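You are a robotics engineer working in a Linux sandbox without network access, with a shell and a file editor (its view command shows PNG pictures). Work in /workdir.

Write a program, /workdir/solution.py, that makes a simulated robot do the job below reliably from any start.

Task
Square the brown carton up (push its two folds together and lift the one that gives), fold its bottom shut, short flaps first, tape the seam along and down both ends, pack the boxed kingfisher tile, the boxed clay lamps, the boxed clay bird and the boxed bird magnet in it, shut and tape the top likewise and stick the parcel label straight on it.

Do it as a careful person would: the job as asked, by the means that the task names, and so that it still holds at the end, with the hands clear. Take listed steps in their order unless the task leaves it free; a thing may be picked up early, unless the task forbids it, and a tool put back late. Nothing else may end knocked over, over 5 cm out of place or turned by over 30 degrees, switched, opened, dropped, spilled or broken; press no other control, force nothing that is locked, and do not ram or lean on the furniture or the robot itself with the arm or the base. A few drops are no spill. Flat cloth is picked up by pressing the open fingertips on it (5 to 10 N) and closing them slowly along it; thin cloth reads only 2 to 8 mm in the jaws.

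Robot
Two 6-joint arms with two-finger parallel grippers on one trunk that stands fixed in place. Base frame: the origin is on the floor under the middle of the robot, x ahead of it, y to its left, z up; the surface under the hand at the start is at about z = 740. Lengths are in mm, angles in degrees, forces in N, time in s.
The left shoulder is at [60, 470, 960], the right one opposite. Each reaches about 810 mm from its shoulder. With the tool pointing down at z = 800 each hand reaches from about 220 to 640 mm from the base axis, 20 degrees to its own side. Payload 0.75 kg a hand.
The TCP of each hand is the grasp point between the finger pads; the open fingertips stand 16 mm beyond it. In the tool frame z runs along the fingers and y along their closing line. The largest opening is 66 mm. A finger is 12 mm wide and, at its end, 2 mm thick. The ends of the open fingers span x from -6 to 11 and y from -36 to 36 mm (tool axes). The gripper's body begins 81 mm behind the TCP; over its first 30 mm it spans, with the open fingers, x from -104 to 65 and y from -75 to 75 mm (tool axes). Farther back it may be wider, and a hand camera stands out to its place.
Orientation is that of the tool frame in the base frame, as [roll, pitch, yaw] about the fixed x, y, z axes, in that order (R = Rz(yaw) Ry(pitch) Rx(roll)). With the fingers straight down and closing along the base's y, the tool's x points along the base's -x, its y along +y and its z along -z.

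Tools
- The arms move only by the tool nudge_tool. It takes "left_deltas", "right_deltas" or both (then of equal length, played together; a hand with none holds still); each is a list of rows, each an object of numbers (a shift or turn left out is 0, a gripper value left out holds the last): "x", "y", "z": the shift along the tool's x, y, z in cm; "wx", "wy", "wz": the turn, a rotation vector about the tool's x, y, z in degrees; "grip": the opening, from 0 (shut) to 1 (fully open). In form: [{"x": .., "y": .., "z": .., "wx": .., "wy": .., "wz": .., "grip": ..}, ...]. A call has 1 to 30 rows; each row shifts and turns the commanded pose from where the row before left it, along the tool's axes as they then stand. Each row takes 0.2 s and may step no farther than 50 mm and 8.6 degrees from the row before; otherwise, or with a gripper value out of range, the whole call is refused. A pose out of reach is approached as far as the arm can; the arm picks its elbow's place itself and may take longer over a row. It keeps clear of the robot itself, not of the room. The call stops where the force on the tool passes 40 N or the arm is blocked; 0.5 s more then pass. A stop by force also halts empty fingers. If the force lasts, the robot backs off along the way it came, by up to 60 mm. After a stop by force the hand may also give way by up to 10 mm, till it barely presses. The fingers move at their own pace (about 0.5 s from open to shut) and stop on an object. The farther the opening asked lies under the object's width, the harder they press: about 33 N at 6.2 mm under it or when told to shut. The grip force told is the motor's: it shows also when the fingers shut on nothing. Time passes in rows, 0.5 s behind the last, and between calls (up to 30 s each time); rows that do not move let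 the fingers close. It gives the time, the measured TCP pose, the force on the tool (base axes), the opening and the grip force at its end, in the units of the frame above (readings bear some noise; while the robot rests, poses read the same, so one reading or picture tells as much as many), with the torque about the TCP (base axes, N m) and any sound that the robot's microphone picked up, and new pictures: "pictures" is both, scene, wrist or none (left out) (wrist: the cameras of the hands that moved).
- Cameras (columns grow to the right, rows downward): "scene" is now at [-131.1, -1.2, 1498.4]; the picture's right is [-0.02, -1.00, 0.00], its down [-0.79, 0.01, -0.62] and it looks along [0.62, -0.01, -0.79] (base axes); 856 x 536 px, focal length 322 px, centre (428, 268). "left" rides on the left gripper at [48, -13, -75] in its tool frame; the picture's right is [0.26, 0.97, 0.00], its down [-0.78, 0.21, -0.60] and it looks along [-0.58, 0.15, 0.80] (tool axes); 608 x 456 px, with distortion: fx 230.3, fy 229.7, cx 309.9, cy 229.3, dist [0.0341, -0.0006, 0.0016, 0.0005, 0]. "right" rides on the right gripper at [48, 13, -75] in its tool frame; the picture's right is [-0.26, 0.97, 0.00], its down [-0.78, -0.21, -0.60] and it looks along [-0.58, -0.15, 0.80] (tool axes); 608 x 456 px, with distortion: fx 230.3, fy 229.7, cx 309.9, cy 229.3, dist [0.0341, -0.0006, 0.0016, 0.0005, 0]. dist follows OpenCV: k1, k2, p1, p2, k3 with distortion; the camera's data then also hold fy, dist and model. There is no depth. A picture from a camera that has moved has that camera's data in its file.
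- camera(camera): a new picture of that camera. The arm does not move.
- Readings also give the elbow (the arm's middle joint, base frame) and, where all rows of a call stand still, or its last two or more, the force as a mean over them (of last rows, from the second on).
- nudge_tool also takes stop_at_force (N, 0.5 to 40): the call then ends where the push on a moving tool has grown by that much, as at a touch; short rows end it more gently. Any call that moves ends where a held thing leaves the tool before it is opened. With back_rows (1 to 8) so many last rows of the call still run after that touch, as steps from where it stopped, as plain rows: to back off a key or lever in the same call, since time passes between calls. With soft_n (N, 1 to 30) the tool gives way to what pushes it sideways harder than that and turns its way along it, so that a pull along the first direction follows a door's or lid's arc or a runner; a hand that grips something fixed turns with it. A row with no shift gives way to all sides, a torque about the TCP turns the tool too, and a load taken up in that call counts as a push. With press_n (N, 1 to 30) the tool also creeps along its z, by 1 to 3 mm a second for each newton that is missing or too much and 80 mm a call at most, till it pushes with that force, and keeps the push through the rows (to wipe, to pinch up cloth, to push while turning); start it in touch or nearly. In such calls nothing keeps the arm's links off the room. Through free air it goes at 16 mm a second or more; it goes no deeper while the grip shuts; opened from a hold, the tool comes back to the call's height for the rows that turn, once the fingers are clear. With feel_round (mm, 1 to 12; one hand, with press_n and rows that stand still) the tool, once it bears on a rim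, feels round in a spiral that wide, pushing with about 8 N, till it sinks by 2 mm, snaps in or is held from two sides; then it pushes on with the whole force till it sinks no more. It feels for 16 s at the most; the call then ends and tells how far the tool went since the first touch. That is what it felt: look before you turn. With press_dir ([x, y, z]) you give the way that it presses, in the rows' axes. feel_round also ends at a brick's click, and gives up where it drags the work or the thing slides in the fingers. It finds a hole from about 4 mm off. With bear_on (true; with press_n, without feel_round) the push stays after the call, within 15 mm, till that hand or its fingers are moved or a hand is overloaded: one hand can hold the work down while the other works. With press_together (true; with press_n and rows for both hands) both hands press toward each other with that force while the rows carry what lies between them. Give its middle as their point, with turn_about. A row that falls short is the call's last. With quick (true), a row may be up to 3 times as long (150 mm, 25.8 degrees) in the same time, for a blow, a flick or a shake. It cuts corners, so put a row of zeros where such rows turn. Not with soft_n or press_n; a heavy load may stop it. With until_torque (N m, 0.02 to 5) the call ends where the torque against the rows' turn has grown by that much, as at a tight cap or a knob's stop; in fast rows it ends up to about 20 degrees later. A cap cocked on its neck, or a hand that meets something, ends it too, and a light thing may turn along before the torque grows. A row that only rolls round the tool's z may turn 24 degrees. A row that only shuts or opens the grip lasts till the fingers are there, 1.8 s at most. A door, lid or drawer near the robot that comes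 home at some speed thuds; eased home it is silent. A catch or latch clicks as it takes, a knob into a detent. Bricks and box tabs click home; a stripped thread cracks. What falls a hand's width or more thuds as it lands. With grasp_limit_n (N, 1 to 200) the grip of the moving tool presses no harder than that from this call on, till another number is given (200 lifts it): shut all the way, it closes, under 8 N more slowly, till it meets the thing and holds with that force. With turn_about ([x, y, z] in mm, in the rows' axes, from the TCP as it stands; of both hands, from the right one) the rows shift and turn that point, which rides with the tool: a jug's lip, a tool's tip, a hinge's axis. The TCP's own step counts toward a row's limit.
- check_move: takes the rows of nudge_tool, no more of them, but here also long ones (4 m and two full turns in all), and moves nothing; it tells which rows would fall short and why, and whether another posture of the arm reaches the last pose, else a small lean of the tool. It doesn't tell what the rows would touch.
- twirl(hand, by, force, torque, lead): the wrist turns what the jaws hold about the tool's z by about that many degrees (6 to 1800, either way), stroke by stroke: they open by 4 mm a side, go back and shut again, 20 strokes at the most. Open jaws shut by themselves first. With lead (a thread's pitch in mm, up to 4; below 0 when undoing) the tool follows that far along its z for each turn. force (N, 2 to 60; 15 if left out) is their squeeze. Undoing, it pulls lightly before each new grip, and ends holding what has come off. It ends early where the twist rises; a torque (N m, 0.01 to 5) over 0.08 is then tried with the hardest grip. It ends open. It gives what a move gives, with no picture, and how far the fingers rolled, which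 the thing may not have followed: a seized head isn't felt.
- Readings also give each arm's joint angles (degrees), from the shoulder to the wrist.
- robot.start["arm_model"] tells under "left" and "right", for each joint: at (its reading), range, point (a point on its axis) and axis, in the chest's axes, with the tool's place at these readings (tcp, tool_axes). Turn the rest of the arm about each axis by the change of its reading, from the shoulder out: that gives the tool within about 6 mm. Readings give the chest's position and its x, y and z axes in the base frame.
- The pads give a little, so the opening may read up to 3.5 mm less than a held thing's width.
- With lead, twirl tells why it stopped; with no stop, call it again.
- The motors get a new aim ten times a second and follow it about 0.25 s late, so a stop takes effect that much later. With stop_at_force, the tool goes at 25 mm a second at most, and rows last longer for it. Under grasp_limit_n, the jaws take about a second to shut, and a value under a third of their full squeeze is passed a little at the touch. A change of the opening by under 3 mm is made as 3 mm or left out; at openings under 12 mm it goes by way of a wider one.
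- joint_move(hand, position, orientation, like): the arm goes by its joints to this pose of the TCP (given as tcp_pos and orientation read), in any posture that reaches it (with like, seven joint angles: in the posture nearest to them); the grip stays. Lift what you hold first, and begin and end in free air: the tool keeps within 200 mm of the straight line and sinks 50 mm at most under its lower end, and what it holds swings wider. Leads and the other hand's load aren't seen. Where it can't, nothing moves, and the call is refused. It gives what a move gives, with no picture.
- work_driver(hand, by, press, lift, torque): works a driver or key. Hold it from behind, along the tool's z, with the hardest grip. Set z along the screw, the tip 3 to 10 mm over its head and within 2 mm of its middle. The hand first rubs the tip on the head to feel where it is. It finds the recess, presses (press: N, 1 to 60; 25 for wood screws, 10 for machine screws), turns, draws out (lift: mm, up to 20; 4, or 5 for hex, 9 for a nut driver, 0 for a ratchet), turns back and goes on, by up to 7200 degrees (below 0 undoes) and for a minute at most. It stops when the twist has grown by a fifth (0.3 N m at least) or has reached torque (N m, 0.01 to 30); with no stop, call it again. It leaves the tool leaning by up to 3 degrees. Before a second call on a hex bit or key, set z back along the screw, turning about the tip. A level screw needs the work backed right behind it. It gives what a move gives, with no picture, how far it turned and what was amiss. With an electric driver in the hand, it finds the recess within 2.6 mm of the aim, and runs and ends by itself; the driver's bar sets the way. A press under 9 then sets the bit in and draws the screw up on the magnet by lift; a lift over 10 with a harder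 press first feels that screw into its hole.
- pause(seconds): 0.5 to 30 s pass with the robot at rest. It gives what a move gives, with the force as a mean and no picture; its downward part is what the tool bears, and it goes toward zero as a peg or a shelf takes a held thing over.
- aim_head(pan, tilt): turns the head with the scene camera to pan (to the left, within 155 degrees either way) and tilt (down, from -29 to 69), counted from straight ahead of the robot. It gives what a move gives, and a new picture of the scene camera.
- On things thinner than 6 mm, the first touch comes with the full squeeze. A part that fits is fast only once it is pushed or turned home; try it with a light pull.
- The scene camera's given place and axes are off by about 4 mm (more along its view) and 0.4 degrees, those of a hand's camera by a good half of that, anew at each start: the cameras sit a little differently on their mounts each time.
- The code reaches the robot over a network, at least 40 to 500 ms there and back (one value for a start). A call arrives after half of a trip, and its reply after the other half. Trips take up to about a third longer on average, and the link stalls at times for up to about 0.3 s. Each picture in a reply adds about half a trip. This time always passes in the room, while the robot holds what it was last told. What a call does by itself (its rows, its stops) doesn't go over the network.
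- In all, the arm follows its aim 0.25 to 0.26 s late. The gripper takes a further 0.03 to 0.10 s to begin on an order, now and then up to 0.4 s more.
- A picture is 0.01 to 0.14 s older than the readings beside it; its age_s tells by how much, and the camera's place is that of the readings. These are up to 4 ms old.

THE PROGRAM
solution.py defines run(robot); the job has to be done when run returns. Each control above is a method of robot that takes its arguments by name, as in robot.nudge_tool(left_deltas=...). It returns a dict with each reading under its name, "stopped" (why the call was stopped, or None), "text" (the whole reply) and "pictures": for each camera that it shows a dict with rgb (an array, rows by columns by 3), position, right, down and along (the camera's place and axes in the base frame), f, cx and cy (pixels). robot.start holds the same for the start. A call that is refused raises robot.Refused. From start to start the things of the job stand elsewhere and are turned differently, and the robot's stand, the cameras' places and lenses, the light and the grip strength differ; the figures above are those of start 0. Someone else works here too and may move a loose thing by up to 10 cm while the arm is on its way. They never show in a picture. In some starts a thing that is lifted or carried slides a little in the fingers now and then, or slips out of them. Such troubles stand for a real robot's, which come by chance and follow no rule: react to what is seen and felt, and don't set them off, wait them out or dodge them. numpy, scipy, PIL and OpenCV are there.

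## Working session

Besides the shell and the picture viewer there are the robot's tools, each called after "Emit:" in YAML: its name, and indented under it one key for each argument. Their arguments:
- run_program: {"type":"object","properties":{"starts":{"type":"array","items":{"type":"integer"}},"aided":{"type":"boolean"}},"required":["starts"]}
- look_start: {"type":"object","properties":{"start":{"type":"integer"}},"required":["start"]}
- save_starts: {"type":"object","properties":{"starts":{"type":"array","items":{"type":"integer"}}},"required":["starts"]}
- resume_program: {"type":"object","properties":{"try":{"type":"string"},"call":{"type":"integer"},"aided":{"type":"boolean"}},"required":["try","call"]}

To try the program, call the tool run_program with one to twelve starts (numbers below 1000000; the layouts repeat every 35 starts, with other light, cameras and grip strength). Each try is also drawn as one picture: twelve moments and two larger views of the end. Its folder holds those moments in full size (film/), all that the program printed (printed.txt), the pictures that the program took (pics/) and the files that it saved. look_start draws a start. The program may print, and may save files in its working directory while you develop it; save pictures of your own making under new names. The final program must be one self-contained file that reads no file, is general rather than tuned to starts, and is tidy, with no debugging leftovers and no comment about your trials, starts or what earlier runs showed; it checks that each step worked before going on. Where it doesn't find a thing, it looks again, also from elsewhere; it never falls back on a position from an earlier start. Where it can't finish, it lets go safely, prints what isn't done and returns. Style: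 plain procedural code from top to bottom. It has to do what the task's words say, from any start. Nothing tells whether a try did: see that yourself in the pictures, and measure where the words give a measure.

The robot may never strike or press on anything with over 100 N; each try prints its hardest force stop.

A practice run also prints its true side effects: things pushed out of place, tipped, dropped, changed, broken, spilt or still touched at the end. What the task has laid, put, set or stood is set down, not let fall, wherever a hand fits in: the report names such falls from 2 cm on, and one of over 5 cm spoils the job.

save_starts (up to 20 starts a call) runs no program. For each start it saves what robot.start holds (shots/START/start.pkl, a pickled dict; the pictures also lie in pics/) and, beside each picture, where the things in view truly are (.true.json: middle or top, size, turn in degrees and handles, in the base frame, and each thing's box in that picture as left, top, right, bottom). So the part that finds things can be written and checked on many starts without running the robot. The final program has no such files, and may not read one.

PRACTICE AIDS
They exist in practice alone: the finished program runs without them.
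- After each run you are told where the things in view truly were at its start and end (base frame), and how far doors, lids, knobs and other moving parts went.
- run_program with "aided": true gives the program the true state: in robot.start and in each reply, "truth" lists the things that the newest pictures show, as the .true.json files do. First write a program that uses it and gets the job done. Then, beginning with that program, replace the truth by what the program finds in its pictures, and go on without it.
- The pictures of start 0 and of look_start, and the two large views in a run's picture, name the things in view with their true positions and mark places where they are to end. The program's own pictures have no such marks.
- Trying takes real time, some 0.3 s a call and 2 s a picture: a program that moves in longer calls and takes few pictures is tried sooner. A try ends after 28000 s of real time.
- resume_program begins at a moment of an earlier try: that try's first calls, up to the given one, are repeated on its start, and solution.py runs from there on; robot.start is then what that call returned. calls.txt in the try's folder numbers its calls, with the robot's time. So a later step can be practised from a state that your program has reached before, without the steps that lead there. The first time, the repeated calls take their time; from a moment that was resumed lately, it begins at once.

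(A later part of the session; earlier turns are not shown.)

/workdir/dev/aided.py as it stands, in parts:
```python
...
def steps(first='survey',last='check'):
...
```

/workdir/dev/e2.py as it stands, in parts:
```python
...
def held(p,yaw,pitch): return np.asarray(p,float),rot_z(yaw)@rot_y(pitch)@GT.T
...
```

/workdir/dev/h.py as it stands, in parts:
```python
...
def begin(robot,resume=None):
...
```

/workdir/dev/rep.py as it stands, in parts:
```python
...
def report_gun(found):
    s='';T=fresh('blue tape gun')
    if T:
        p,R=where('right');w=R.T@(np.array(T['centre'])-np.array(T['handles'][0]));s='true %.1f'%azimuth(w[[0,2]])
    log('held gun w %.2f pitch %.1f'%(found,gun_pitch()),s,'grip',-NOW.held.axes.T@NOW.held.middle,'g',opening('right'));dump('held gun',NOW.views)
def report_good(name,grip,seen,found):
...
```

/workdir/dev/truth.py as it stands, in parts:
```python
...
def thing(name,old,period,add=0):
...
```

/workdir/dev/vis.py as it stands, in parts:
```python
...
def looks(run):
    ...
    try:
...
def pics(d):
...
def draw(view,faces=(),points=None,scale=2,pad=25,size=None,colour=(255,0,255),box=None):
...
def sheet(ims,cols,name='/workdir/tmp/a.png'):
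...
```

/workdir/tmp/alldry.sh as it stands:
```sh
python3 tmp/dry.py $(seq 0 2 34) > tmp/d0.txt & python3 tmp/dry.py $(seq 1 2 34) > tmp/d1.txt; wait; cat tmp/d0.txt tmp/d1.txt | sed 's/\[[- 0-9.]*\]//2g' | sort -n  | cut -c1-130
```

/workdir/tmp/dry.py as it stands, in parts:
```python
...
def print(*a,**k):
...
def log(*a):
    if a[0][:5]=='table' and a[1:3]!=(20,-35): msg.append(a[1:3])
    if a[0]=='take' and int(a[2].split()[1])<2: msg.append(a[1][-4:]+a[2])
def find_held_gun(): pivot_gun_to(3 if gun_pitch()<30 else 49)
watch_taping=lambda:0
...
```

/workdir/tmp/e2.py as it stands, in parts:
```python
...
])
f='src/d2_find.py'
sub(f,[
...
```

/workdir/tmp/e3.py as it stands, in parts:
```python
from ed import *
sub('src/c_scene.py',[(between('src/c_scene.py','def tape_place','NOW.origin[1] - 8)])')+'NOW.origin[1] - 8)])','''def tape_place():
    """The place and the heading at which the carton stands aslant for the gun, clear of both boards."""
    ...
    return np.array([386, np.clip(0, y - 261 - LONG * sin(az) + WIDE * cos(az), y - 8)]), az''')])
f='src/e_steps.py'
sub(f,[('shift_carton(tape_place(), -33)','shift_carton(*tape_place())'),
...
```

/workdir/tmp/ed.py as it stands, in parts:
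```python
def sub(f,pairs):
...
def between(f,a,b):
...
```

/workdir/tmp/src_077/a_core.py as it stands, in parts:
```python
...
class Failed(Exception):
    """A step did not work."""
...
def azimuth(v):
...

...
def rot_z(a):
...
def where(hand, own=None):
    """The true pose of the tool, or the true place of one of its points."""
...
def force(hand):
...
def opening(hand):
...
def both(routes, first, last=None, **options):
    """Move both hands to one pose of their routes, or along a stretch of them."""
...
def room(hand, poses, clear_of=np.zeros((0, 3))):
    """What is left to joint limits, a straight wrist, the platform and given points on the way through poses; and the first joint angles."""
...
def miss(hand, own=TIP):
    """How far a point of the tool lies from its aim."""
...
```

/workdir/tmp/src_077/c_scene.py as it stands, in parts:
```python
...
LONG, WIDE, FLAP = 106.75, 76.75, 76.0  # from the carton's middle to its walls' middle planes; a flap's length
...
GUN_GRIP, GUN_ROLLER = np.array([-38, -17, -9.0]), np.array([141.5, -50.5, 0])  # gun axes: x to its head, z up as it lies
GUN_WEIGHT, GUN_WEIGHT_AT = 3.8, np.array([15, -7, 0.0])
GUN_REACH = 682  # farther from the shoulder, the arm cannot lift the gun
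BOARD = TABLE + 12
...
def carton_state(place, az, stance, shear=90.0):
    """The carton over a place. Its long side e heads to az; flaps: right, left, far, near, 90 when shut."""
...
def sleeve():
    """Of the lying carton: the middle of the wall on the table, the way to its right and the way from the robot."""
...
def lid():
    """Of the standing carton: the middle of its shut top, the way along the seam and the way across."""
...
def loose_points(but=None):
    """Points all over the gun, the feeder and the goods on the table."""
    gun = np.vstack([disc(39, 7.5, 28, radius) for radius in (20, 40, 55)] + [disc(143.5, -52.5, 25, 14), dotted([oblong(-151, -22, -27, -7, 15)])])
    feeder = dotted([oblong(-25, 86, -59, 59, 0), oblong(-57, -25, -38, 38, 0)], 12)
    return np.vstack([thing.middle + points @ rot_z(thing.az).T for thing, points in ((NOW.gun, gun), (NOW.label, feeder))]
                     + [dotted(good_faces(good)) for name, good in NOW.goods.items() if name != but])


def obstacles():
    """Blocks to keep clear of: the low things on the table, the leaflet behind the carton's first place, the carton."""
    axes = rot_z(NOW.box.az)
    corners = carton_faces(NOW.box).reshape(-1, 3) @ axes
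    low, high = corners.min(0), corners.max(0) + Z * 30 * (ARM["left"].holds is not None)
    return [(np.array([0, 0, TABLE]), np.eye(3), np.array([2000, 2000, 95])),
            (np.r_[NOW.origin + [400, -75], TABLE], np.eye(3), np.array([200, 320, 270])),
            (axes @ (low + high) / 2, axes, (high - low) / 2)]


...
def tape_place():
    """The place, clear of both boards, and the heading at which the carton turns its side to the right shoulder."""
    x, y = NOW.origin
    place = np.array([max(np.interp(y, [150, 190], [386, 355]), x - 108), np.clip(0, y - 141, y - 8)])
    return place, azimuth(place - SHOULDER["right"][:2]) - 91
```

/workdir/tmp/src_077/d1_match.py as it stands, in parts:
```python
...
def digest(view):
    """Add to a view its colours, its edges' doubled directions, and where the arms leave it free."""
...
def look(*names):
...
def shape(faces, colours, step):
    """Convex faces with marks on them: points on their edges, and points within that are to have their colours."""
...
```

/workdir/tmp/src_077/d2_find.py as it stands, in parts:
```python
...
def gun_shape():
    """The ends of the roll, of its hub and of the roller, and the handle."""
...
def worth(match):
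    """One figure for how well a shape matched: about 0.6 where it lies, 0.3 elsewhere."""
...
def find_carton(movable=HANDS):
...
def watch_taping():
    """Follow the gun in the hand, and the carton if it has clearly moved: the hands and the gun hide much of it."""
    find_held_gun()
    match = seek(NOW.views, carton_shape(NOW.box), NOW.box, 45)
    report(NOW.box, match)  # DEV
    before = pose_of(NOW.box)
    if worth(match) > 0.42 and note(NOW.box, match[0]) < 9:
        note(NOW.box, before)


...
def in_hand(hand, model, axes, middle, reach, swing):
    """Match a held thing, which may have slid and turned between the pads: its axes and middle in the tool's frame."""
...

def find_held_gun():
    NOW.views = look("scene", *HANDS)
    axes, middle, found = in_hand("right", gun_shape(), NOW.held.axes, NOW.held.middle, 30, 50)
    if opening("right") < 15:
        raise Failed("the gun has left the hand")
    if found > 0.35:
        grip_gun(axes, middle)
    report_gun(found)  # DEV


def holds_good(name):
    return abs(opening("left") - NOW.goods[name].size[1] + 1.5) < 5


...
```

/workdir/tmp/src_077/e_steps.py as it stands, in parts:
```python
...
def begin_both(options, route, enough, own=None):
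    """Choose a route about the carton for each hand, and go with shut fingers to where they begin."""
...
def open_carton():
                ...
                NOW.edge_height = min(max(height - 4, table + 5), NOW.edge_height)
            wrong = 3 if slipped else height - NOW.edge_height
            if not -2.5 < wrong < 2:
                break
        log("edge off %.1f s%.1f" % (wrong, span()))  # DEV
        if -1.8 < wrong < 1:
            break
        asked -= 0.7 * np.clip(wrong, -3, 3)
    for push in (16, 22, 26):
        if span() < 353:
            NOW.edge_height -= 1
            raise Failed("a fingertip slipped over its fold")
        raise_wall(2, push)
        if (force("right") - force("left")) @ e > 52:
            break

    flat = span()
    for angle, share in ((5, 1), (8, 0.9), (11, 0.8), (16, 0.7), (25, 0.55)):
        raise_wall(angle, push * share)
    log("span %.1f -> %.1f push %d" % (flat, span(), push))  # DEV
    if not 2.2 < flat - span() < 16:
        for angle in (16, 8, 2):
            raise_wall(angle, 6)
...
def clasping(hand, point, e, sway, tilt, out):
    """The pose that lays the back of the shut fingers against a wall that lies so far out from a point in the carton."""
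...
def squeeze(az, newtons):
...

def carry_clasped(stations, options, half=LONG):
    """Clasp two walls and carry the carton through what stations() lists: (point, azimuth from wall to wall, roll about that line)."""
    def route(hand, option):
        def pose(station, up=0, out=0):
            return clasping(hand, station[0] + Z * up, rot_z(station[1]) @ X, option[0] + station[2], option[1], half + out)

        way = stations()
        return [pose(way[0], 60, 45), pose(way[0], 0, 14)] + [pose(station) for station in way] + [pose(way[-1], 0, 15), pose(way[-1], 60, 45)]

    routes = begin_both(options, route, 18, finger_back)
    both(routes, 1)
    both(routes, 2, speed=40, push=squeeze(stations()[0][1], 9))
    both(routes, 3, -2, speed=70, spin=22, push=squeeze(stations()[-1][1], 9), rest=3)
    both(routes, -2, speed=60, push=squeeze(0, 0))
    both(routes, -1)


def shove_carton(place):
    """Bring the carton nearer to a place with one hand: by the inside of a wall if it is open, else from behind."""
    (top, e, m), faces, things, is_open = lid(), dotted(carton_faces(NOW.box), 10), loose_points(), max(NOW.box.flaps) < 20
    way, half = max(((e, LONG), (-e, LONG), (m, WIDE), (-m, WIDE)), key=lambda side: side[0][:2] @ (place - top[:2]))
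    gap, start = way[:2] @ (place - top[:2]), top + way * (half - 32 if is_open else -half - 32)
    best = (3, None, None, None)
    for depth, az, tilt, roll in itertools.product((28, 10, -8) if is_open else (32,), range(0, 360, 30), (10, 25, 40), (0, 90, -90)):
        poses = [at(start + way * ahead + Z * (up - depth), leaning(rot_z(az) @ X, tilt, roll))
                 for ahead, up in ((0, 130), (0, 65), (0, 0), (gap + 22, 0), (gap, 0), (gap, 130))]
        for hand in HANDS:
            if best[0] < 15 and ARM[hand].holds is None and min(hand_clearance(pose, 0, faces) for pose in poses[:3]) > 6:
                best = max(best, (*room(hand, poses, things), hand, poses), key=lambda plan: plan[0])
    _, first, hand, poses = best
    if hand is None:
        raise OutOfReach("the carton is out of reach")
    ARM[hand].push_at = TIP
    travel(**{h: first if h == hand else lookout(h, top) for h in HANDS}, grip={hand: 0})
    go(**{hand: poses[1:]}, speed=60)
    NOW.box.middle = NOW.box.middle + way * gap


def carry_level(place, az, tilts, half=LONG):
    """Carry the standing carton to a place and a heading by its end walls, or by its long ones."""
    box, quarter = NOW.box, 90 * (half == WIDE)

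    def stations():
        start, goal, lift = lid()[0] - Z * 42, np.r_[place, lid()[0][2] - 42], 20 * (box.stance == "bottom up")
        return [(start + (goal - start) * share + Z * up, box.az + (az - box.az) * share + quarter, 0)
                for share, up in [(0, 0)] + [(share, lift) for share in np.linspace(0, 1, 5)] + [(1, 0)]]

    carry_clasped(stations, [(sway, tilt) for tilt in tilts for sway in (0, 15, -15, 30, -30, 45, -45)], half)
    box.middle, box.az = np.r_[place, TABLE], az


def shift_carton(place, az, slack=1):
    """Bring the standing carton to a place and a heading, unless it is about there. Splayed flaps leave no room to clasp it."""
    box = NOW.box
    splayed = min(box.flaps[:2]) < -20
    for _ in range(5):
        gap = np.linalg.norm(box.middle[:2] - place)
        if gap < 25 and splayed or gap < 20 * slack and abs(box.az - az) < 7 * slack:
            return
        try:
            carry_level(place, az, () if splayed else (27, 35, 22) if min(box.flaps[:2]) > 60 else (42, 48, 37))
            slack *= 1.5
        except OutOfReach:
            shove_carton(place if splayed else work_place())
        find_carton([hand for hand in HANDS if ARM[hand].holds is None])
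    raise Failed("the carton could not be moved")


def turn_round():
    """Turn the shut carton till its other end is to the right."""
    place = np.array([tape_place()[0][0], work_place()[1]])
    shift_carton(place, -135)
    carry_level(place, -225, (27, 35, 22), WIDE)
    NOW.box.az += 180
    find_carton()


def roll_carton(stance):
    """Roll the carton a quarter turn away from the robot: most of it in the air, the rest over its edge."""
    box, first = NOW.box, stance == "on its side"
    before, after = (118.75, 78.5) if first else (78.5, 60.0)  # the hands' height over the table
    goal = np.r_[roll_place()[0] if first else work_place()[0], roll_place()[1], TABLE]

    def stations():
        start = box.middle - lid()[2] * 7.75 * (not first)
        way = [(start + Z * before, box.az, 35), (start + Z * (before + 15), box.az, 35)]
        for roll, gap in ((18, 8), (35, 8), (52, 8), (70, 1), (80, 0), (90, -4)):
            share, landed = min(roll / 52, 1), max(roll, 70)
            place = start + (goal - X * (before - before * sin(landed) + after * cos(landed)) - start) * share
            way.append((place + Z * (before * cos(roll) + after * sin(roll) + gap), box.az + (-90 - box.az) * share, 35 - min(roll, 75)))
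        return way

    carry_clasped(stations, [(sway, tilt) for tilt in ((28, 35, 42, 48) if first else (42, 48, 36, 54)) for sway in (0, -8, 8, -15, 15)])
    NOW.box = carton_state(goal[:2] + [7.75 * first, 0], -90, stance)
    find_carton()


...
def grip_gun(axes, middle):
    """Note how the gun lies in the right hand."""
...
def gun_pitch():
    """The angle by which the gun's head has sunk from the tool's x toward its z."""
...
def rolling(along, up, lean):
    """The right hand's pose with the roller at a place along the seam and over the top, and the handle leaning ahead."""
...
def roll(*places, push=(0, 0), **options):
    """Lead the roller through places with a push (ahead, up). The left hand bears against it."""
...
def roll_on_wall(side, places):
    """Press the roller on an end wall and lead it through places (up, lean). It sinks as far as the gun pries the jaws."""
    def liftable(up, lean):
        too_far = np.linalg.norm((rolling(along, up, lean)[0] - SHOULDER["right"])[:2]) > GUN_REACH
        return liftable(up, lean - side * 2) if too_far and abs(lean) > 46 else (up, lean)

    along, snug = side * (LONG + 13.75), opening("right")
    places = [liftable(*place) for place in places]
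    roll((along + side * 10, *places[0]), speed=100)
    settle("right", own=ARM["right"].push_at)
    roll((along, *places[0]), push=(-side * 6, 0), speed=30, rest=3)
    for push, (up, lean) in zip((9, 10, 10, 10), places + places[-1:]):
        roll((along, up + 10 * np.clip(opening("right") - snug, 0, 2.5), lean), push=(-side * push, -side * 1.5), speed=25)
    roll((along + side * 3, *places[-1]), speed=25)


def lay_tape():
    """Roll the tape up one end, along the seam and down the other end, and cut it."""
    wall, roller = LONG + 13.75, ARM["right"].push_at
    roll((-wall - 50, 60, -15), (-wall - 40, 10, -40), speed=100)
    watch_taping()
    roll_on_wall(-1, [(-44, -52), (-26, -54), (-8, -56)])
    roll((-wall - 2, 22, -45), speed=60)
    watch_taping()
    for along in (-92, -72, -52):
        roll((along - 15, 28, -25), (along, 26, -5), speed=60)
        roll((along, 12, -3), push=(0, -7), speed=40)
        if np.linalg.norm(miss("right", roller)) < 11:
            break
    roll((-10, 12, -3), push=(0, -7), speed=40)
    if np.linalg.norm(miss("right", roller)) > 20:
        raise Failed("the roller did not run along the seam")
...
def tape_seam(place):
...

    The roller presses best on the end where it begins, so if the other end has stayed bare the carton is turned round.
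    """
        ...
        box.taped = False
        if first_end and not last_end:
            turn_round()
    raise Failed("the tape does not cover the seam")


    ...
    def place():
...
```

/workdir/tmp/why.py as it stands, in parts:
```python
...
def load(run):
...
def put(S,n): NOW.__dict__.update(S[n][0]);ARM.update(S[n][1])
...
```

```bash
cd /workdir; python3 tmp/tp.py 077_start94 205 262 | head -32; echo; python3 tmp/tp.py 077_start75 160 225 | head -14; echo;  python3 tmp/tp.py 077_start75 290 350 | head -14; echo; python3 tmp/tp.py 077_start72 185 240 | head -12
```

```text
212 aim [-161  10] is [-161  -1  8] F [ 4 -5 -4] g220 T [-158  -0  13] l-41
216 aim [-131 -44] is [-131  -1 -47] F [-1 1 -2] g220 T [-130  -2 -46] l-52
217 aim [-131 -44] is [-129  -2 -45] F [ 1 -1 -8] g220 T [-128  -1 -44] l-52
218 aim [-131 -44] is [-130  -1 -44] F [-0 -0 -8] g220 T [-128  1 -42] l-52
219 aim [-120 -44] is [-117  0 -46] F [-10  5 -7] g227 T [-123  -0 -58] l-47
220 aim [-121 -37] is [-109  -0 -40] F [-6 1 -7] g241 T [-123  -0 -66] l-42
221 aim [-121  -5] is [-109  -1  -7] F [-3 0 -8] g245 T [-123  2 -36] l-43
222 aim [-121  17] is [-110  -1  15] F [-3 0 -8] g245 T [-123  3 -14] l-45
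223 aim [-120  17] is [-110  -1  16] F [-3 0 -8] g245 T [-122  2 -13] l-45
224 aim [-124  -8] is [-124  -1  -9] F [-1 1 -2] g238 T [-133  -1 -34] l-47
225 aim [-122  22] is [-123  -1  18] F [-5 6 -6] g227 T [-129  1  5] l-40
229 aim [-92 26] is [-91 -3 21] F [-3 7 -5] g220 T [-82  6 21] l-8
230 aim [-92 12] is [-92 -2 12] F [-1 1 4] g220 T [-83  6 13] l-7
231 aim [-10 12] is [-10 -2 11] F [-1 5 2] g220 T [ 1 -0 12] l-7
233 aim [-10 12] is [-10 -3 11] F [-1 5 1] g220 T [ 4 0 13] l-8
234 aim [-10 12] is [-10 -4 11] F [-1 3 1] g220 T [ 5 0 13] l-8
238 aim [97 12] is [97 -2 11] F [-2 -4 3] g220 T [103  1 12] l-5
239 aim [97 20] is [98 -0 18] F [ 0 -0 -7] g220 T [102  6 17] l-5
240 aim [124 18] is [128 -1 17] F [-3 -5 -4] g220 T [130  6 15] l28
244 aim [131 -8] is [132 -0 -9] F [-5 -5 -3] g220 T [131  4 -11] l77
245 aim [131 -8] is [130 -2 -10] F [-5 -5 -3] g220 T [130  3 -12] l77
246 aim [131 -8] is [131 -2 -10] F [ 5 5 -7] g220 T [130  3 -13] l78
247 aim [131 -8] is [131 -1 -9] F [ 4 5 -7] g220 T [130  5 -12] l77
248 aim [121 -8] is [115  1 -10] F [ 9 6 -7] g227 T [117  2 -22] l74
249 aim [121 -1] is [108 -0 -11] F [ 6 2 -7] g234 T [118  1 -34] l69
250 aim [121 -12] is [105  0 -16] F [ 5 0 -2] g241 T [119 -2 -44] l66
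251 aim [120 -23] is [102  0 -31] F [ 8 6 -7] g241 T [119 -2 -58] l61
252 aim [120 -23] is [102 -0 -30] F [ 9 5 -6] g241 T [120 -2 -59] l60
253 aim [124 -44] is [123 -2 -43] F [-4 -5 -2] g241 T [140 -4 -71] l61
255 aim [129 -48] is [129 -2 -52] F [ 3 6 -6] g234 T [152  6 -56] l12
256 aim [-0 70] is [ 1 1 67] F [-0 -1 -5] g220 T [ 3 17 67] l-2
257 aim [-0 70] is [ 2 -0 67] F [-1 -1 -5] g220 T [ 2 15 67] l-2

162 aim [-160  10] is [-162  -1  8] F [ 4 -5 -3] g218 T [-162  -2  10] l-41
166 aim [-130 -44] is [-130  -2 -48] F [-1 1 -2] g218 T [-130  -1 -45] l-53
167 aim [-130 -44] is [-130  1 -42] F [ 0 -0 -8] g218 T [-130  2 -38] l-53
168 aim [-130 -44] is [-131  -1 -44] F [-3 4 -7] g218 T [-131  1 -43] l-52
169 aim [-121 -44] is [-120  -1 -48] F [-9 5 -7] g218 T [-123  -1 -50] l-50
170 aim [-121 -44] is [-113  -0 -46] F [-9 4 -7] g230 T [-122  6 -59] l-46
171 aim [-121 -14] is [-111  -1 -18] F [-3 -0 -8] g235 T [-121  5 -37] l-47
172 aim [-121  9] is [-112  -0  6] F [-3 -0 -8] g237 T [-121  7 -14] l-49
173 aim [-121  11] is [-112  -0  10] F [-3 1 -8] g237 T [-121  7 -10] l-49
174 aim [-124  -8] is [-124  -2 -10] F [ 3 -5 -2] g237 T [-135  4 -31] l-48
175 aim [-123  22] is [-123  -2  17] F [-4 5 -6] g234 T [-135  4  1] l-39
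179 aim [-92 26] is [-92 -2 22] F [-3 6 -5] g218 T [-76  5 24] l-11
180 aim [-92 12] is [-93 -1 11] F [-1 0 4] g218 T [-75  2 12] l-10
181 aim [-10 12] is [-9 -1 9] F [-2 5 1] g218 T [ 9 -1 12] l-10

302 aim [-160  10] is [-161  -1  7] F [ 4 -5 -3] g218 T [-159  -2  9] l-40
306 aim [-130 -44] is [-131  -2 -46] F [-1 1 -3] g218 T [-128  -0 -44] l-52
307 aim [-130 -44] is [-130  -2 -45] F [-2 4 -9] g218 T [-128  -0 -42] l-52
308 aim [-130 -44] is [-132  -1 -45] F [-4 4 -8] g218 T [-129  2 -42] l-53
309 aim [-130 -44] is [-131  -1 -44] F [-0 0 -6] g218 T [-130  3 -43] l-52
310 aim [-120 -44] is [-123  -1 -47] F [-10  4 -6] g220 T [-122  3 -47] l-50
311 aim [-120 -42] is [-117  -0 -45] F [-11  4 -7] g230 T [-123  9 -57] l-46
312 aim [-120 -14] is [-114  -0 -18] F [-5 0 -8] g237 T [-122  13 -38] l-46
313 aim [-120  11] is [-114  -0  6] F [-5 -0 -8] g237 T [-124  13 -16] l-47
314 aim [-120  11] is [-115  -0  7] F [-4 -0 -8] g237 T [-123  12 -14] l-47
315 aim [-123  -8] is [-124  -1 -10] F [ 4 -5 -2] g237 T [-133  11 -32] l-48
316 aim [-123  22] is [-123  -1  17] F [-3 4 -7] g233 T [-133  11  -1] l-38
320 aim [-92 26] is [-91 -1 22] F [-3 6 -5] g218 T [-77  9 23] l-10
321 aim [-92 12] is [-93 -2 10] F [-1 0 4] g218 T [-77  5 12] l-9

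195 aim [-161  10] is [-161  0  8] F [ 5 -6 -4] g218 T [-156  1  8] l-41
199 aim [-131 -44] is [-132  -1 -46] F [-1 1 -2] g218 T [-128  -1 -45] l-52
200 aim [-131 -44] is [-130  -1 -45] F [ 4 -6 -2] g218 T [-128  -1 -43] l-52
201 aim [-121 -44] is [-124  -1 -47] F [-12  6 -7] g218 T [-121  -1 -48] l-51
202 aim [-120 -44] is [-120  1 -41] F [-14  6 -6] g221 T [-121  -0 -47] l-49
203 aim [-121 -23] is [-117  -1 -30] F [-6 -0 -8] g227 T [-122  -1 -41] l-48
204 aim [-121  1] is [-117  -1  -6] F [-6 0 -8] g227 T [-122  -3 -19] l-50
205 aim [-120  1] is [-117  -1  -4] F [-6 1 -8] g227 T [-122  -3 -17] l-50
206 aim [-124  -8] is [-123  -0  -9] F [ 4 -5 -3] g227 T [-128  -2 -22] l-51
207 aim [-123  22] is [-123  -1  20] F [-5 6 -6] g227 T [-130  -3  7] l-40
211 aim [-92 26] is [-91 -2 21] F [-3 7 -5] g218 T [-78  4 23] l-9
212 aim [-92 12] is [-92 -2 10] F [-1 1 4] g218 T [-76  3 13] l-8
```

```bash
cd /workdir; cat dev/pic.py | head -30; python3 - <<'E'
import json,glob
for s in range(0,35):
    try: T={t['name']:t for t in json.load(open(f'/workdir/shots/{s}/pics/000_scene.true.json'))['things']}
    except Exception as x: continue
    if s==0: print(list(T))
    c=T.get('brown carton')
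    o=[(n,[round(a-b) for a,b in zip(t['centre'],c['centre'])],t.get('size'),t.get('yaw')) for n,t in T.items() if 'centre' in t and not n.startswith(('boxed','brown','blue','parcel'))] if c else None
    if s<6: print(s,c and c['centre'],o)
E
```

```text
# usage: pic.py run n:cam[:crop] ...   -> tmp/a.png (dumped views nearest to call n)
import sys,glob,cv2,numpy as np
run=sys.argv[1];ims=[]
for a in sys.argv[2:]:
    if ':' not in a: run=a;continue
    n,cam,*c=a.split(':');F=glob.glob('/workdir/runs/%s/v*_%s.png'%(run,{'s':'scene','l':'left','r':'right'}[cam]))
    f=min(F,key=lambda f:abs(int(f.split('/v')[-1].split('_')[0])-int(n)));im=cv2.imread(f)
    if cam=='s':
        x0,y0,w=map(int,c[0].split(',')) if c else (210,100,440);im=im[y0:y0+w*3//4,x0:x0+w]
    im=cv2.resize(im,(440,330),interpolation=cv2.INTER_AREA if im.shape[1]>440 else cv2.INTER_CUBIC);cv2.putText(im,f.split('/')[-1][1:4],(4,18),0,.6,(255,0,255),2);ims.append(im)
k=min(3,len(ims));ims+=[0*ims[0]]*(-len(ims)%k)
cv2.imwrite('/workdir/tmp/a.png',np.vstack([np.hstack(ims[i:i+k]) for i in range(0,len(ims),k)]))
['brown carton', 'boxed kingfisher tile', 'brown carton inside', 'boxed clay lamps', 'boxed clay bird', 'boxed bird magnet', 'parcel label', 'brown carton back bottom flap', 'brown carton front bottom flap', 'brown carton left bottom flap', 'brown carton back wall', 'order ware board', 'brown carton left wall', 'brown carton left top flap', 'brown carton front top flap', 'brown carton back top flap']
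0 [466.0, 71.0, 742.0] [('order ware board', [21, 270, 4], [270.0, 320.0, 12.0], -93.0)]
1 [426.0, 110.0, 742.0] [('order ware board', [4, 274, 4], [270.0, 320.0, 12.0], -88.0)]
2 [426.0, 198.0, 742.0] [('order ware board', [-1, 281, 4], [270.0, 320.0, 12.0], -95.0)]
3 [482.0, 99.0, 742.0] [('order ware board', [2, 279, 4], [270.0, 320.0, 12.0], -89.0)]
4 [415.0, 11.0, 742.0] [('order ware board', [30, 290, 4], [270.0, 320.0, 12.0], -86.0)]
5 [481.0, 15.0, 742.0] [('order ware board', [-6, 265, 4], [270.0, 320.0, 12.0], -90.0)]
```

View /workdir/start0/pics/000_scene.png

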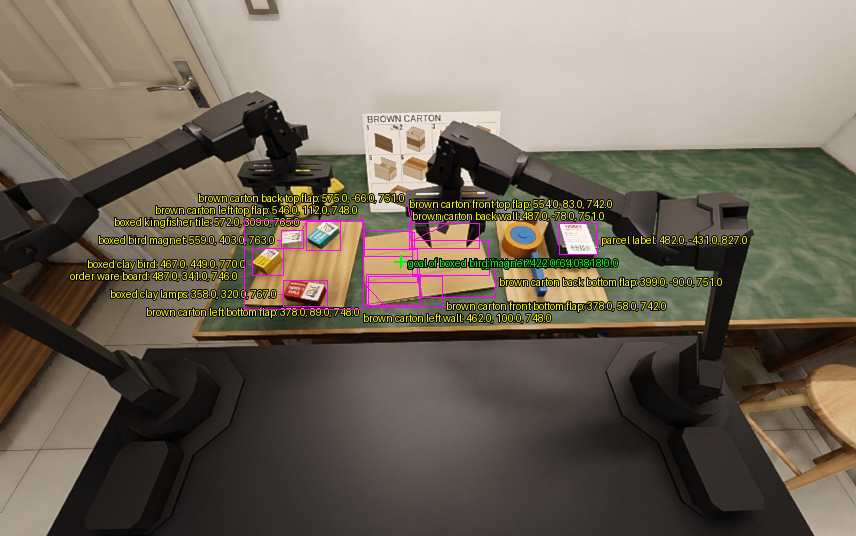

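```bash
cd /workdir; cat > tmp/leaf.py <<'E'
exec(open('/workdir/dev/vis.py').read())
ims=[]
for run in ('077_start70','077_start89','077_start94','077_start80'):
    L=[d for d in looks(run) if d['kind']=='tape'][0];V=pics(L);x,y=L['prior']['origin'];print(run,x,y)
    v=V[0]
    F=[[[x+220,y+75,740],[x+220,y-225,740],[x+260,y-225,960],[x+260,y+75,960]]]
    ims.append(draw(v,F,size=(500,400),pad=60))
sheet(ims,2)
E
python3 tmp/leaf.py
```

```text
077_start70 462.125 70.625
077_start89 403.25 3.875
077_start94 401.875 104.5
077_start80 418.0 205.75
```

View /workdir/tmp/a.png

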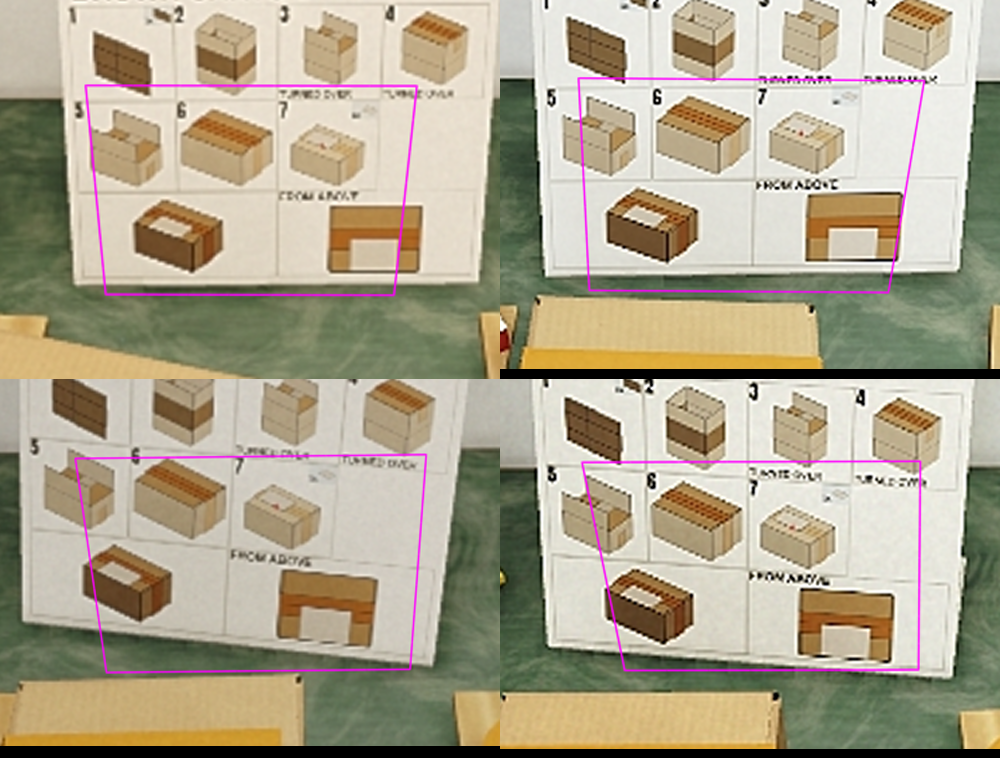

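```bash
cd /workdir; cat > tmp/leaf.py <<'E'
exec(open('/workdir/dev/vis.py').read())
ims=[]
for run in ('077_start70','077_start89','077_start94','077_start80'):
    L=[d for d in looks(run) if d['kind']=='tape'][0];V=[digest(v) for v in pics(L)];x,y=L['prior']['origin']
    res=[]
    for lean in (10,20,30,40):
      for H in (280,300,320):
        a=np.array([H*sin(lean),0,H*cos(lean)])
        F=[[[0,210,0],[0,-210,0],a+[0,-210,0],a+[0,210,0]]]
        m=fit(V,shape(F,'white',10),(np.array([x+235,y-80,741]),np.eye(3)),40,10);res.append((worth(m),lean,H,m,F))
    w,lean,H,m,F=max(res,key=lambda r:r[0]);print(run,x,y,'w%.2f'%w,lean,H,m[0][0]-[x,y,0],azimuth(m[0][1][:,0]))
    ims.append(draw(V[0],np.array(F)@m[0][1].T+m[0][0],size=(400,300),pad=30))
sheet(ims,4)
E
python3 tmp/leaf.py
```

```text
077_start70 462.125 70.625 w0.76 30 300 [ 231.5 -104.   741. ] 0.9691656743737485
077_start89 403.25 3.875 w0.80 30 300 [245.  -90.5 741. ] 1.9089580852601051
077_start94 401.875 104.5 w0.77 30 300 [257. -40. 741.] -9.273125744219687
077_start80 418.0 205.75 w0.81 30 300 [229. -50. 741.] -6.424375248073227
```

View /workdir/tmp/a.png

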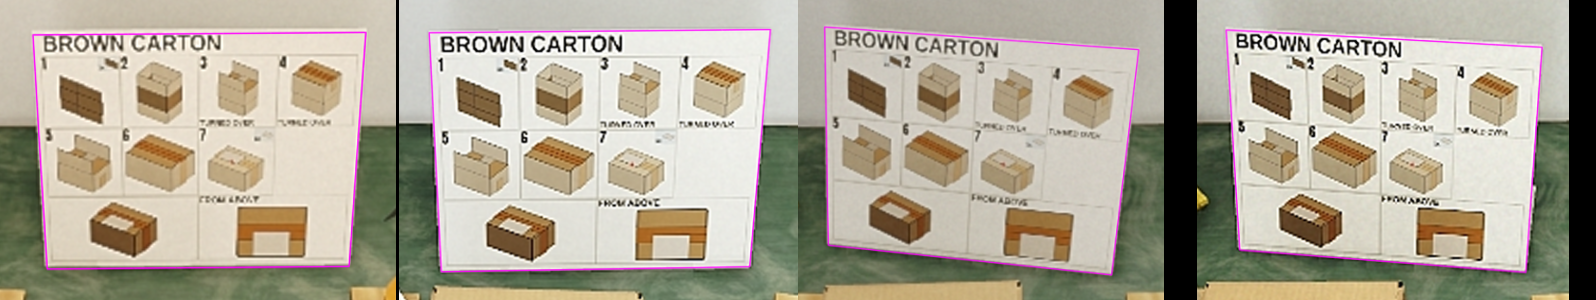

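```bash
cd /workdir; cat > tmp/opf.py <<'E'
exec(open('/workdir/tmp/why.py').read())
import glob
for d in sorted(glob.glob('/workdir/runs/07[47]_*')):
    S=load(d.split('/')[-1]);out=[]
    for n in sorted(S):
        x,A=S[n]
        if 'box' not in x or x['box'].stance!='sleeve' or x['box'].shear>10: continue
        p=np.linalg.norm(A['right'].push)
        if p>11.5:
            put(S,n);e=sleeve()[1];out.append('%.0f:%.0f/%.0f'%(p,np.linalg.norm(force('right')),np.linalg.norm(force('left'))))
    print(d[-11:],int(NOW.origin[0]),int(NOW.origin[1]),*out)
E
python3 tmp/opf.py; grep -h "span\|MISHAP" runs/077_start89/log.txt
```

```text
074_start70 462 70 16:24/18 22:30/23 26:34/28 26:30/28 23:29/26 21:23/24 18:13/19 14:11/16
074_start72 425 202 16:28/22 22:38/31 22:32/31 20:31/28 18:24/25 15:11/20 12:11/18
074_start75 478 16 16:27/23 22:32/24 26:29/25 26:22/24 23:20/22 21:18/22 18:8/19 14:7/18
074_start80 417 205 16:29/18 22:35/25 22:30/23 20:28/21 18:22/20 15:6/17 12:7/15
074_start82 479 75 16:24/17 22:32/24 22:28/23 20:27/22 18:20/19 15:12/15 12:10/11
074_start87 421 56 16:22/16 22:28/22 26:33/25 26:25/23 23:21/21 21:20/20 18:9/15 14:8/13
074_start89 402 3 16:32/19 22:38/25 22:24/23 20:22/22 18:19/19 15:9/15 12:10/15
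074_start91 475 46 16:24/20 22:29/23 26:34/27 26:30/27 23:27/26 21:23/25 18:14/22 14:11/18
074_start94 401 104 16:17/19 22:24/26 26:30/25 26:19/26 23:18/25 21:14/23 18:9/15 14:7/12
074_start96 466 175 16:25/16 22:31/24 22:28/23 20:28/20 18:22/19 15:7/14 12:6/11
077_start70 462 70 16:23/17 22:30/24 26:36/28 26:30/28 23:30/24 21:24/22 18:14/19 14:11/15
077_start72 425 202 16:29/23 22:38/32 22:33/33 20:31/29 18:25/26 15:10/22 12:10/20
077_start75 478 16 16:26/22 22:28/25 26:29/26 26:23/23 23:20/23 21:18/21 18:8/19 14:6/18
077_start80 418 205 16:25/18 22:34/24 22:31/24 20:30/21 18:18/17 15:6/15 12:5/14
077_start87 422 56 16:23/21 22:31/28 22:25/27 20:21/24 18:18/22 15:10/17 12:9/16
077_start89 403 3 16:27/21 16:21/22 22:31/30 22:24/28 20:22/27 18:20/24 15:10/20 12:10/19
077_start94 401 104 16:27/17 22:30/24 22:24/22 20:21/20 18:18/17 15:7/13 12:8/12
077_start96 466 175 16:27/21 22:33/26 22:30/25 20:30/25 18:22/23 15:8/18 12:8/15
 53 MISHAP a move was stopped: stopped in row 3 (right hand): the force on the tool passed its limit at 43 N (the readings are from after the stop); the commanded pose is now the measured one
 76 MISHAP a move was stopped: stopped in row 3 (right hand): the force on the tool passed its limit at 40 N (the readings are from after the stop); the commanded pose is now the measured one
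133 span 364.3 -> 357.6 push 22
643 MISHAP a move was stopped: short
```

```bash
cd /workdir; cat > tmp/e1.py <<'E'
exec(open('/workdir/tmp/ed.py').read())
f='src/e_steps.py'
sub(f,[
('''    for push in (16, 22, 26):
''','''    for push in (16, 19, 22, 24, 26):
'''),
('''        if (force("right") - force("left")) @ e > 52:
''','''        if (force("right") - force("left")) @ e > 54 or force("right") @ e > 31:
'''),
(between(f,'def carry_clasped','def shove_carton'),'''def carry_clasped(stations, options, landed, newtons, half=LONG):
    """Clasp two walls and carry the carton through what stations() lists: (point, azimuth from wall to wall, roll about that line).

    Then the carton is as `landed` says. If it follows a fingertip that has dug into the card, that one is prised out.
    """
    def pose(hand, option, station, out=0, up=0):
        return clasping(hand, station[0] + Z * up, rot_z(station[1]) @ X, option[0] + station[2], option[1], half + out)

    def route(hand, option):
        way = stations()
        places = [(way[0], 45, 60), (way[0], 14)] + [(station,) for station in way] + [(way[-1], 20), (way[-1], 45, 60)]
        return [pose(hand, option, *place) for place in places]

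    def prising(hand):
        ways = [[routes[hand][-3]] + [pose(hand, (sway, 12), last, out) for out in (5, 22)] for sway in range(-45, 46, 15)]
        ways.sort(key=lambda way: np.linalg.norm(way[0][1] - way[1][1]))
        return next((way for way in ways if room(hand, way)[0] > 6), routes[hand][-3:])

    routes, push = begin_both(options, route, 18, finger_back), 3
    first, *_, last = stations()
    both(routes, 1)
    for _ in range(3):
        both(routes, 2, speed=25, push=squeeze(first[1], push))
        push = np.clip(newtons + 1.15 * (miss("left") - miss("right")) @ rot_z(first[1]) @ X, -8, 18)
    both(routes, 3, -2, speed=70, spin=22, push=squeeze(last[1], push), rest=3)
    both(routes, -2, speed=60, push=squeeze(0, 0))
    vars(NOW.box).update(landed)
    find_carton(movable=())
    log("clasp push %.1f drift %.1f" % (push, (NOW.box.middle - last[0]) @ rot_z(last[1]) @ X))  # DEV
    if abs((NOW.box.middle - last[0]) @ rot_z(last[1]) @ X) > 10:
        ways = {hand: prising(hand) for hand in HANDS}
        both(ways, 0, speed=40, push=squeeze(last[1], push - 1.5))
        both(ways, 1, speed=40)
        both(ways, 2, speed=40, push=squeeze(0, 0))
        vars(NOW.box).update(landed)
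    both(routes, -1)


'''),
('''    carry_clasped(stations, [(sway, tilt) for tilt in tilts for sway in (0, 15, -15, 30, -30, 45, -45)], half)
    box.middle, box.az = np.r_[place, TABLE], az
''','''    options = [(sway, tilt) for tilt in tilts for sway in (0, 15, -15, 30, -30, 45, -45)]
    carry_clasped(stations, options, {"middle": np.r_[place, TABLE], "az": az}, 6.5, half)
'''),
('() if splayed else (27, 35, 22) if','() if splayed else (21, 27, 35) if'),
('carry_level(place, -225, (27, 35, 22), WIDE)','carry_level(place, -225, (21, 27, 35), WIDE)'),
('''    carry_clasped(stations, [(sway, tilt) for tilt in ((28, 35, 42, 48) if first else (42, 48, 36, 54)) for sway in (0, -8, 8, -15, 15)])
    NOW.box = carton_state(goal[:2] + [7.75 * first, 0], -90, stance)
''','''    options = [(sway, tilt) for tilt in ((28, 35, 42, 48) if first else (42, 48, 36, 54)) for sway in (0, -8, 8, -15, 15)]
    carry_clasped(stations, options, vars(carton_state(goal[:2] + [7.75 * first, 0], -90, stance)), 10)
'''),
(between(f,'    def liftable(up, lean):','    roll((along + side * 10'),'''    def lessened(up, lean):
        """A lean at which the arm can still lift the gun, and hand and gun clear what stands round them."""
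        p, rotation = rolling(along, up, lean)
        hub, butt = p + (NOW.held.middle + np.array([GUN_HUB, GUN_BUTT]) @ NOW.held.axes.T) @ rotation.T
        spare = min(GUN_REACH - np.linalg.norm((p - SHOULDER["right"])[:2]), hub[2] - BOARD - 61, before_card(butt) - 22,
                    room("right", [(p, rotation)], loose_points())[0] - 8)
        return lessened(up, lean - side * 2) if spare < 0 and abs(lean) > 50 else (up, lean)

    along, snug = side * (LONG + 13.75), opening("right")
    places = [lessened(*place) for place in places]
    log("leans", *["%.0f" % lean for _, lean in places])  # DEV
'''),
('''    roll_on_wall(-1, [(-44, -52), (-26, -54), (-8, -56)])
    roll((-wall - 2, 22, -45), speed=60)
''','''    roll_on_wall(-1, [(-44, -66), (-26, -68), (-8, -70)])
    roll((-wall - 3, -4, -30), speed=60, rest=0)
    roll((-wall - 2, 22, -30), speed=35)
'''),
('''        if first_end and not last_end:
''','''        if first_end != last_end and first_end:
'''),
('''        if first_end != last_end and first_end:
''','''        if first_end and not last_end:
'''),
])
f='src/c_scene.py'
sub(f,[
('GUN_WEIGHT, GUN_WEIGHT_AT','GUN_HUB, GUN_BUTT = np.array([39, 7.5, 0]), np.array([-153, -17, 0.0])\nGUN_WEIGHT, GUN_WEIGHT_AT'),
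('''    return np.vstack([thing.middle + points @ rot_z(thing.az).T for thing, points in ((NOW.gun, gun), (NOW.label, feeder))]
''','''    tools = [(NOW.label, feeder)] + [(NOW.gun, gun)] * (ARM["right"].holds != "gun")
    return np.vstack([thing.middle + points @ rot_z(thing.az).T for thing, points in tools]
'''),
('def obstacles():','''def before_card(point):
    """How far a point stays in front of the instruction card, which leans back from behind the carton's first place."""
    return (NOW.origin[0] + 205 - point[0]) * cos(30) + (point[2] - TABLE) * sin(30)


def obstacles():'''),
("the leaflet behind the carton's first place","the instruction card"),
('np.clip(0, y - 141, y - 8)','np.clip(0, y - 147, y - 8)'),
])
f='src/d2_find.py'
sub(f,[
(between(f,'def find_held_gun','def holds_good'),'''def find_held_gun(trust=0):
    """Match the gun near where it lay in the hand, or farther off if it fits better there by more than that place is trusted."""
    NOW.views = look("scene", *HANDS)
    near, far = [in_hand("right", gun_shape(), NOW.held.axes, NOW.held.middle, *search) for search in ((6, 6), (30, 50))]
    axes, middle, found = far if far[2] > near[2] + trust else near
    if opening("right") < 15:
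        raise Failed("the gun has left the hand")
    if found > 0.35:
        grip_gun(axes, middle)
    report_gun(found)  # DEV


'''),
('    find_held_gun()\n    match','    find_held_gun(0.1)\n    match'),
])
E
python3 tmp/e1.py && cat > tmp/hg.py <<'E'
exec(open('/workdir/dev/vis.py').read());exec(open('/workdir/tmp/why.py').read().split('\n',2)[2])
for run in sys.argv[1:]:
    S=load(run);out=[];prev=None
    for d in looks(run):
        if d['kind']!='held gun': continue
        n=d['n'];put(S,n);H=NOW.held
        T=d['truth']['blue tape gun'];p,R=where('right');w=R.T@(np.array(T['centre'])-np.array(T['handles'][0]));tr=azimuth(w[[0,2]])
        if NOW.box.flaps[2]<90 or np.linalg.norm((where('right',ARM['right'].push_at)-lid()[0]))>200: continue
        NOW.views=[digest(v) for v in pics(d)]
        r=[in_hand("right", gun_shape(), H.axes, H.middle, *s) for s in ((6,6),(30,50))]
        out.append('%d t%.0f p%.0f n%.0f/%.2f f%.0f/%.2f'%(n,tr,gun_pitch(),azimuth(r[0][0][[0,2],0]),r[0][2],azimuth(r[1][0][[0,2],0]),r[1][2]))
    print(run,*[o for o in out],sep='\n ')
E
python3 tmp/hg.py 077_start70 > tmp/o1.txt & python3 tmp/hg.py 077_start75 077_start94 > tmp/o2.txt; wait; cat tmp/o1.txt tmp/o2.txt
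```

```text
077_start70
 190 t-6 p-4 n-6/0.52 f-6/0.52
 204 t-4 p-6 n-4/0.55 f-4/0.55
 213 t-4 p-4 n0/0.44 f0/0.44
 219 t-3 p0 n3/0.63 f23/0.45
 401 t-1 p-2 n-2/0.52 f-2/0.52
 414 t-0 p-2 n-1/0.54 f-1/0.54
 423 t0 p-1 n1/0.57 f1/0.57
 429 t1 p1 n1/0.71 f5/0.64
 740 t2 p1 n1/0.50 f1/0.49
 754 t1 p1 n0/0.47 f0/0.47
 763 t3 p0 n6/0.48 f6/0.48
 769 t3 p6 n6/0.65 f18/0.47
 905 t-2 p-2 n-2/0.53 f-2/0.51
 918 t-0 p-2 n-1/0.48 f-1/0.48
 927 t-1 p-1 n-1/0.54 f-0/0.54
 933 t0 p-0 n1/0.70 f1/0.70
077_start75
 165 t-2 p-2 n-2/0.55 f-2/0.55
 178 t0 p-2 n-1/0.56 f-1/0.55
 187 t-0 p-1 n1/0.49 f4/0.45
 193 t2 p4 n8/0.57 f19/0.47
 305 t-3 p-2 n-3/0.55 f-3/0.55
 319 t1 p-3 n-1/0.51 f-0/0.54
 328 t1 p-0 n1/0.59 f1/0.59
 334 t2 p1 n3/0.59 f3/0.59
077_start94
 215 t6 p6 n6/0.53 f6/0.53
 228 t7 p6 n6/0.52 f6/0.52
 237 t7 p6 n7/0.60 f7/0.60
 243 t8 p7 n7/0.67 f8/0.67
 374 t-3 p-3 n-3/0.52 f-3/0.52
 388 t2 p-3 n1/0.53 f1/0.53
 397 t1 p1 n4/0.47 f5/0.47
 403 t4 p5 n7/0.58 f32/0.46
```

```bash
cd /workdir; cat > tmp/e2.py <<'E'
exec(open('/workdir/tmp/ed.py').read())
sub('src/e_steps.py',[('        if first_end and not last_end:\n','        if first_end != last_end:\n'),
("    The roller presses best on the end where it begins, so if the other end has stayed bare the carton is turned round.","    The roller presses better on one end than on the other, so if one has stayed bare the carton is turned round for the next pass.")])
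sub('tmp/dry.py',[("    if a[0]=='take'","    if a[0]=='leans' and os.environ.get('LEANS'): msg.append(' '.join(a[1:]))\n    if a[0]=='take'"),("def find_held_gun():","def find_held_gun(t=0):")])
E
python3 tmp/e2.py; sed -i 's/cut -c1-130/cut -c1-170/' tmp/alldry.sh; time LEANS=1 sh tmp/alldry.sh | tr -d "',"
```

```text
0 [466.  71.] G11.2 [-66 -68 -70 78 78 71 -54 -62 -68 71 65 57] tapeT:r=4 label:r=5
1 [426. 110.] G11.2 [-66 -68 -70 78 78 71 -52 -58 -64 71 65 57] 
2 [426. 198.] G11.6 [-66 -68 -70 78 78 71 -50 -58 -64 71 65 57] label:r=5
3 [482.  99.] G11.2 [-66 -68 -70 78 78 71 -52 -58 -64 71 65 57] label:r=5
4 [415.  11.] G11.2 [-66 -68 -70 78 78 71 -54 -60 -62 71 65 57] pack2:l=6 label:r=4
5 [481.  15.] G11.3 [(11 40) -66 -68 -70 78 78 71 -54 -62 -70 71 65 57] pack3:l=5
6 [427.  -9.] G11.0 [-66 -68 -70 78 78 71 -54 -62 -66 71 65 57] 
7 [479.  98.] G11.2 [-66 -68 -70 78 78 71 -52 -58 -64 71 65 57] pack1:l=7 label:r=5
8 [451.   2.] G11.2 [-66 -68 -70 78 78 71 -54 -62 -70 71 65 57] 
9 [420. 110.] G11.2 [-66 -68 -70 78 78 71 -52 -58 -64 71 65 57] 
10 [418. 206.] G11.7 [(20 40) -66 -68 -70 76 76 71 -52 -58 -64 71 65 57] tapeT:r=7
12 [484.  70.] G11.2 [-66 -68 -70 78 78 71 tileclear -3 -54 -62 -68 71 65 57] tapeT:r=1 label:r=5
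13 [487.  54.] G11.2 [(11 -35) -66 -68 -70 78 78 71 -54 -60 -66 71 65 57] pack1:l=5 tapeT:r=5 label:r=5
14 [476. 155.] G11.2 [-66 -68 -70 78 78 71 -50 -52 -58 71 65 57] 
15 [410.  95.] G11.2 [-66 -68 -70 78 78 71 -52 -58 -62 71 65 57] 
16 [472.  39.] G11.2 [-66 -68 -70 78 78 71 -54 -60 -66 71 65 57] tapeT:r=2 label:r=5
17 [426.  57.] G11.2 [(20 40) -66 -68 -70 78 78 71 -54 -60 -66 71 65 57] tapeT:r=6
18 [454. 181.] G11.4 [-66 -68 -70 78 78 71 -52 -58 -64 71 65 57] tapeT:r=5
19 [405.   3.] G11.1 [-66 -68 -70 78 78 71 -54 -58 -60 71 65 57] pack1:l=7 pack2:l=6
20 [435.  39.] G11.2 [-66 -68 -70 78 78 71 -54 -62 -66 71 65 57] label:r=5
21 [484.  43.] G11.2 [(20 40) -66 -68 -70 78 78 71 -54 -62 -66 71 65 57] tapeT:r=7 label:r=5
22 [470.  60.] G11.2 [-66 -68 -70 78 78 71 -52 -58 -64 71 65 57] tapeT:r=5 label:r=5
23 [474.  65.] G11.2 [-66 -68 -70 78 78 71 -54 -60 -66 71 65 57] label:r=5
24 [399. 105.] G11.1 [(20 40) -64 -66 -70 78 78 71 -52 -56 -58 71 65 57] 
25 [416. 166.] G11.3 [-66 -68 -70 78 78 71 -52 -58 -64 71 65 57] 
26 [468. 175.] G11.4 [-66 -68 -70 78 78 71 -52 -58 -64 71 65 57] roll:r=5 label:r=5
27 [431. 168.] G11.3 [-66 -68 -70 78 78 71 -50 -58 -64 71 65 57] tapeT:r=7 label:r=5
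28 [448.  -1.] G11.1 [-66 -68 -70 78 78 71 -54 -62 -70 71 65 57] 
29 [470.  53.] G11.3 [(20 -10) -66 -68 -70 78 78 71 -54 -62 -70 71 65 57] tapeT:r=5 label:r=5
30 [466. 204.] G11.7 [-66 -68 -70 76 76 71 -52 -58 -64 71 65 57] stand:r=6
31 [483.  56.] G11.2 [-66 -68 -70 78 78 71 -54 -62 -68 71 65 57] label:r=5
32 [454.  88.] G11.2 [-66 -68 -70 78 78 71 -52 -58 -64 71 65 57] 
33 [463.  39.] G11.2 [-66 -68 -70 78 78 71 -54 -62 -66 71 65 57] label:r=5
34 [449. 169.] G11.3 [-66 -68 -70 78 78 71 -52 -58 -64 71 65 57] label:r=5
real	1m33.132s
user	2m43.832s
sys	0m10.845s
```

```bash
cd /workdir; sed -i 's/loose_points())\[0\] - 8)/loose_points())[0] - 13)/' src/e_steps.py; LEANS=1 TURN=1 sh tmp/alldry.sh | tr -d "'," | sed 's/-66 -68 -70 78 78 71/ok/g' | awk 'NR%3==0 || /FAIL/'; cat > solution.py <<'E'
exec(open('/workdir/dev/aided.py').read())
def run(robot):
    begin(robot);steps()
E
```

```text
2 [426. 198.] G11.6 [ok ok -50 -56 -62 71 65 57 -50 -56 -62 71 65 57] label:r=5
5 [481.  15.] G11.3 [(11 40) ok ok -54 -62 -70 71 65 57 -54 -62 -70 71 65 57] pack3:l=5
8 [451.   2.] G11.2 [ok ok -54 -62 -70 71 65 57 -54 -62 -70 71 65 57] 
12 [484.  70.] G11.2 [ok ok tileclear -3 -54 -60 -64 71 65 57 -54 -60 -64 71 65 57] tapeT:r=6 label:r=5
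15 [410.  95.] G11.2 [ok ok -50 -56 -62 71 65 57 -50 -56 -62 71 65 57] 
18 [454. 181.] G11.4 [ok ok -50 -56 -62 71 65 57 -50 -56 -62 71 65 57] 
21 [484.  43.] G11.2 [(20 40) ok ok -54 -58 -64 71 65 57 -54 -58 -64 71 65 57] label:r=5
24 [399. 105.] G11.1 [(20 40) -64 -66 -70 78 78 71 -64 -66 -70 78 78 71 -50 -56 -58 71 65 57 -50 -56 -58 71 65 57] 
27 [431. 168.] G11.3 [ok ok -50 -56 -62 71 65 57 -50 -56 -62 71 65 57] label:r=5
30 [466. 204.] G11.7 [-66 -68 -70 76 76 71 -66 -68 -70 76 76 71 -50 -56 -62 71 65 57 -50 -56 -62 71 65 57] stand:r=6
33 [463.  39.] G11.2 [ok ok -54 -58 -64 71 65 57 -54 -58 -64 71 65 57] label:r=5
```

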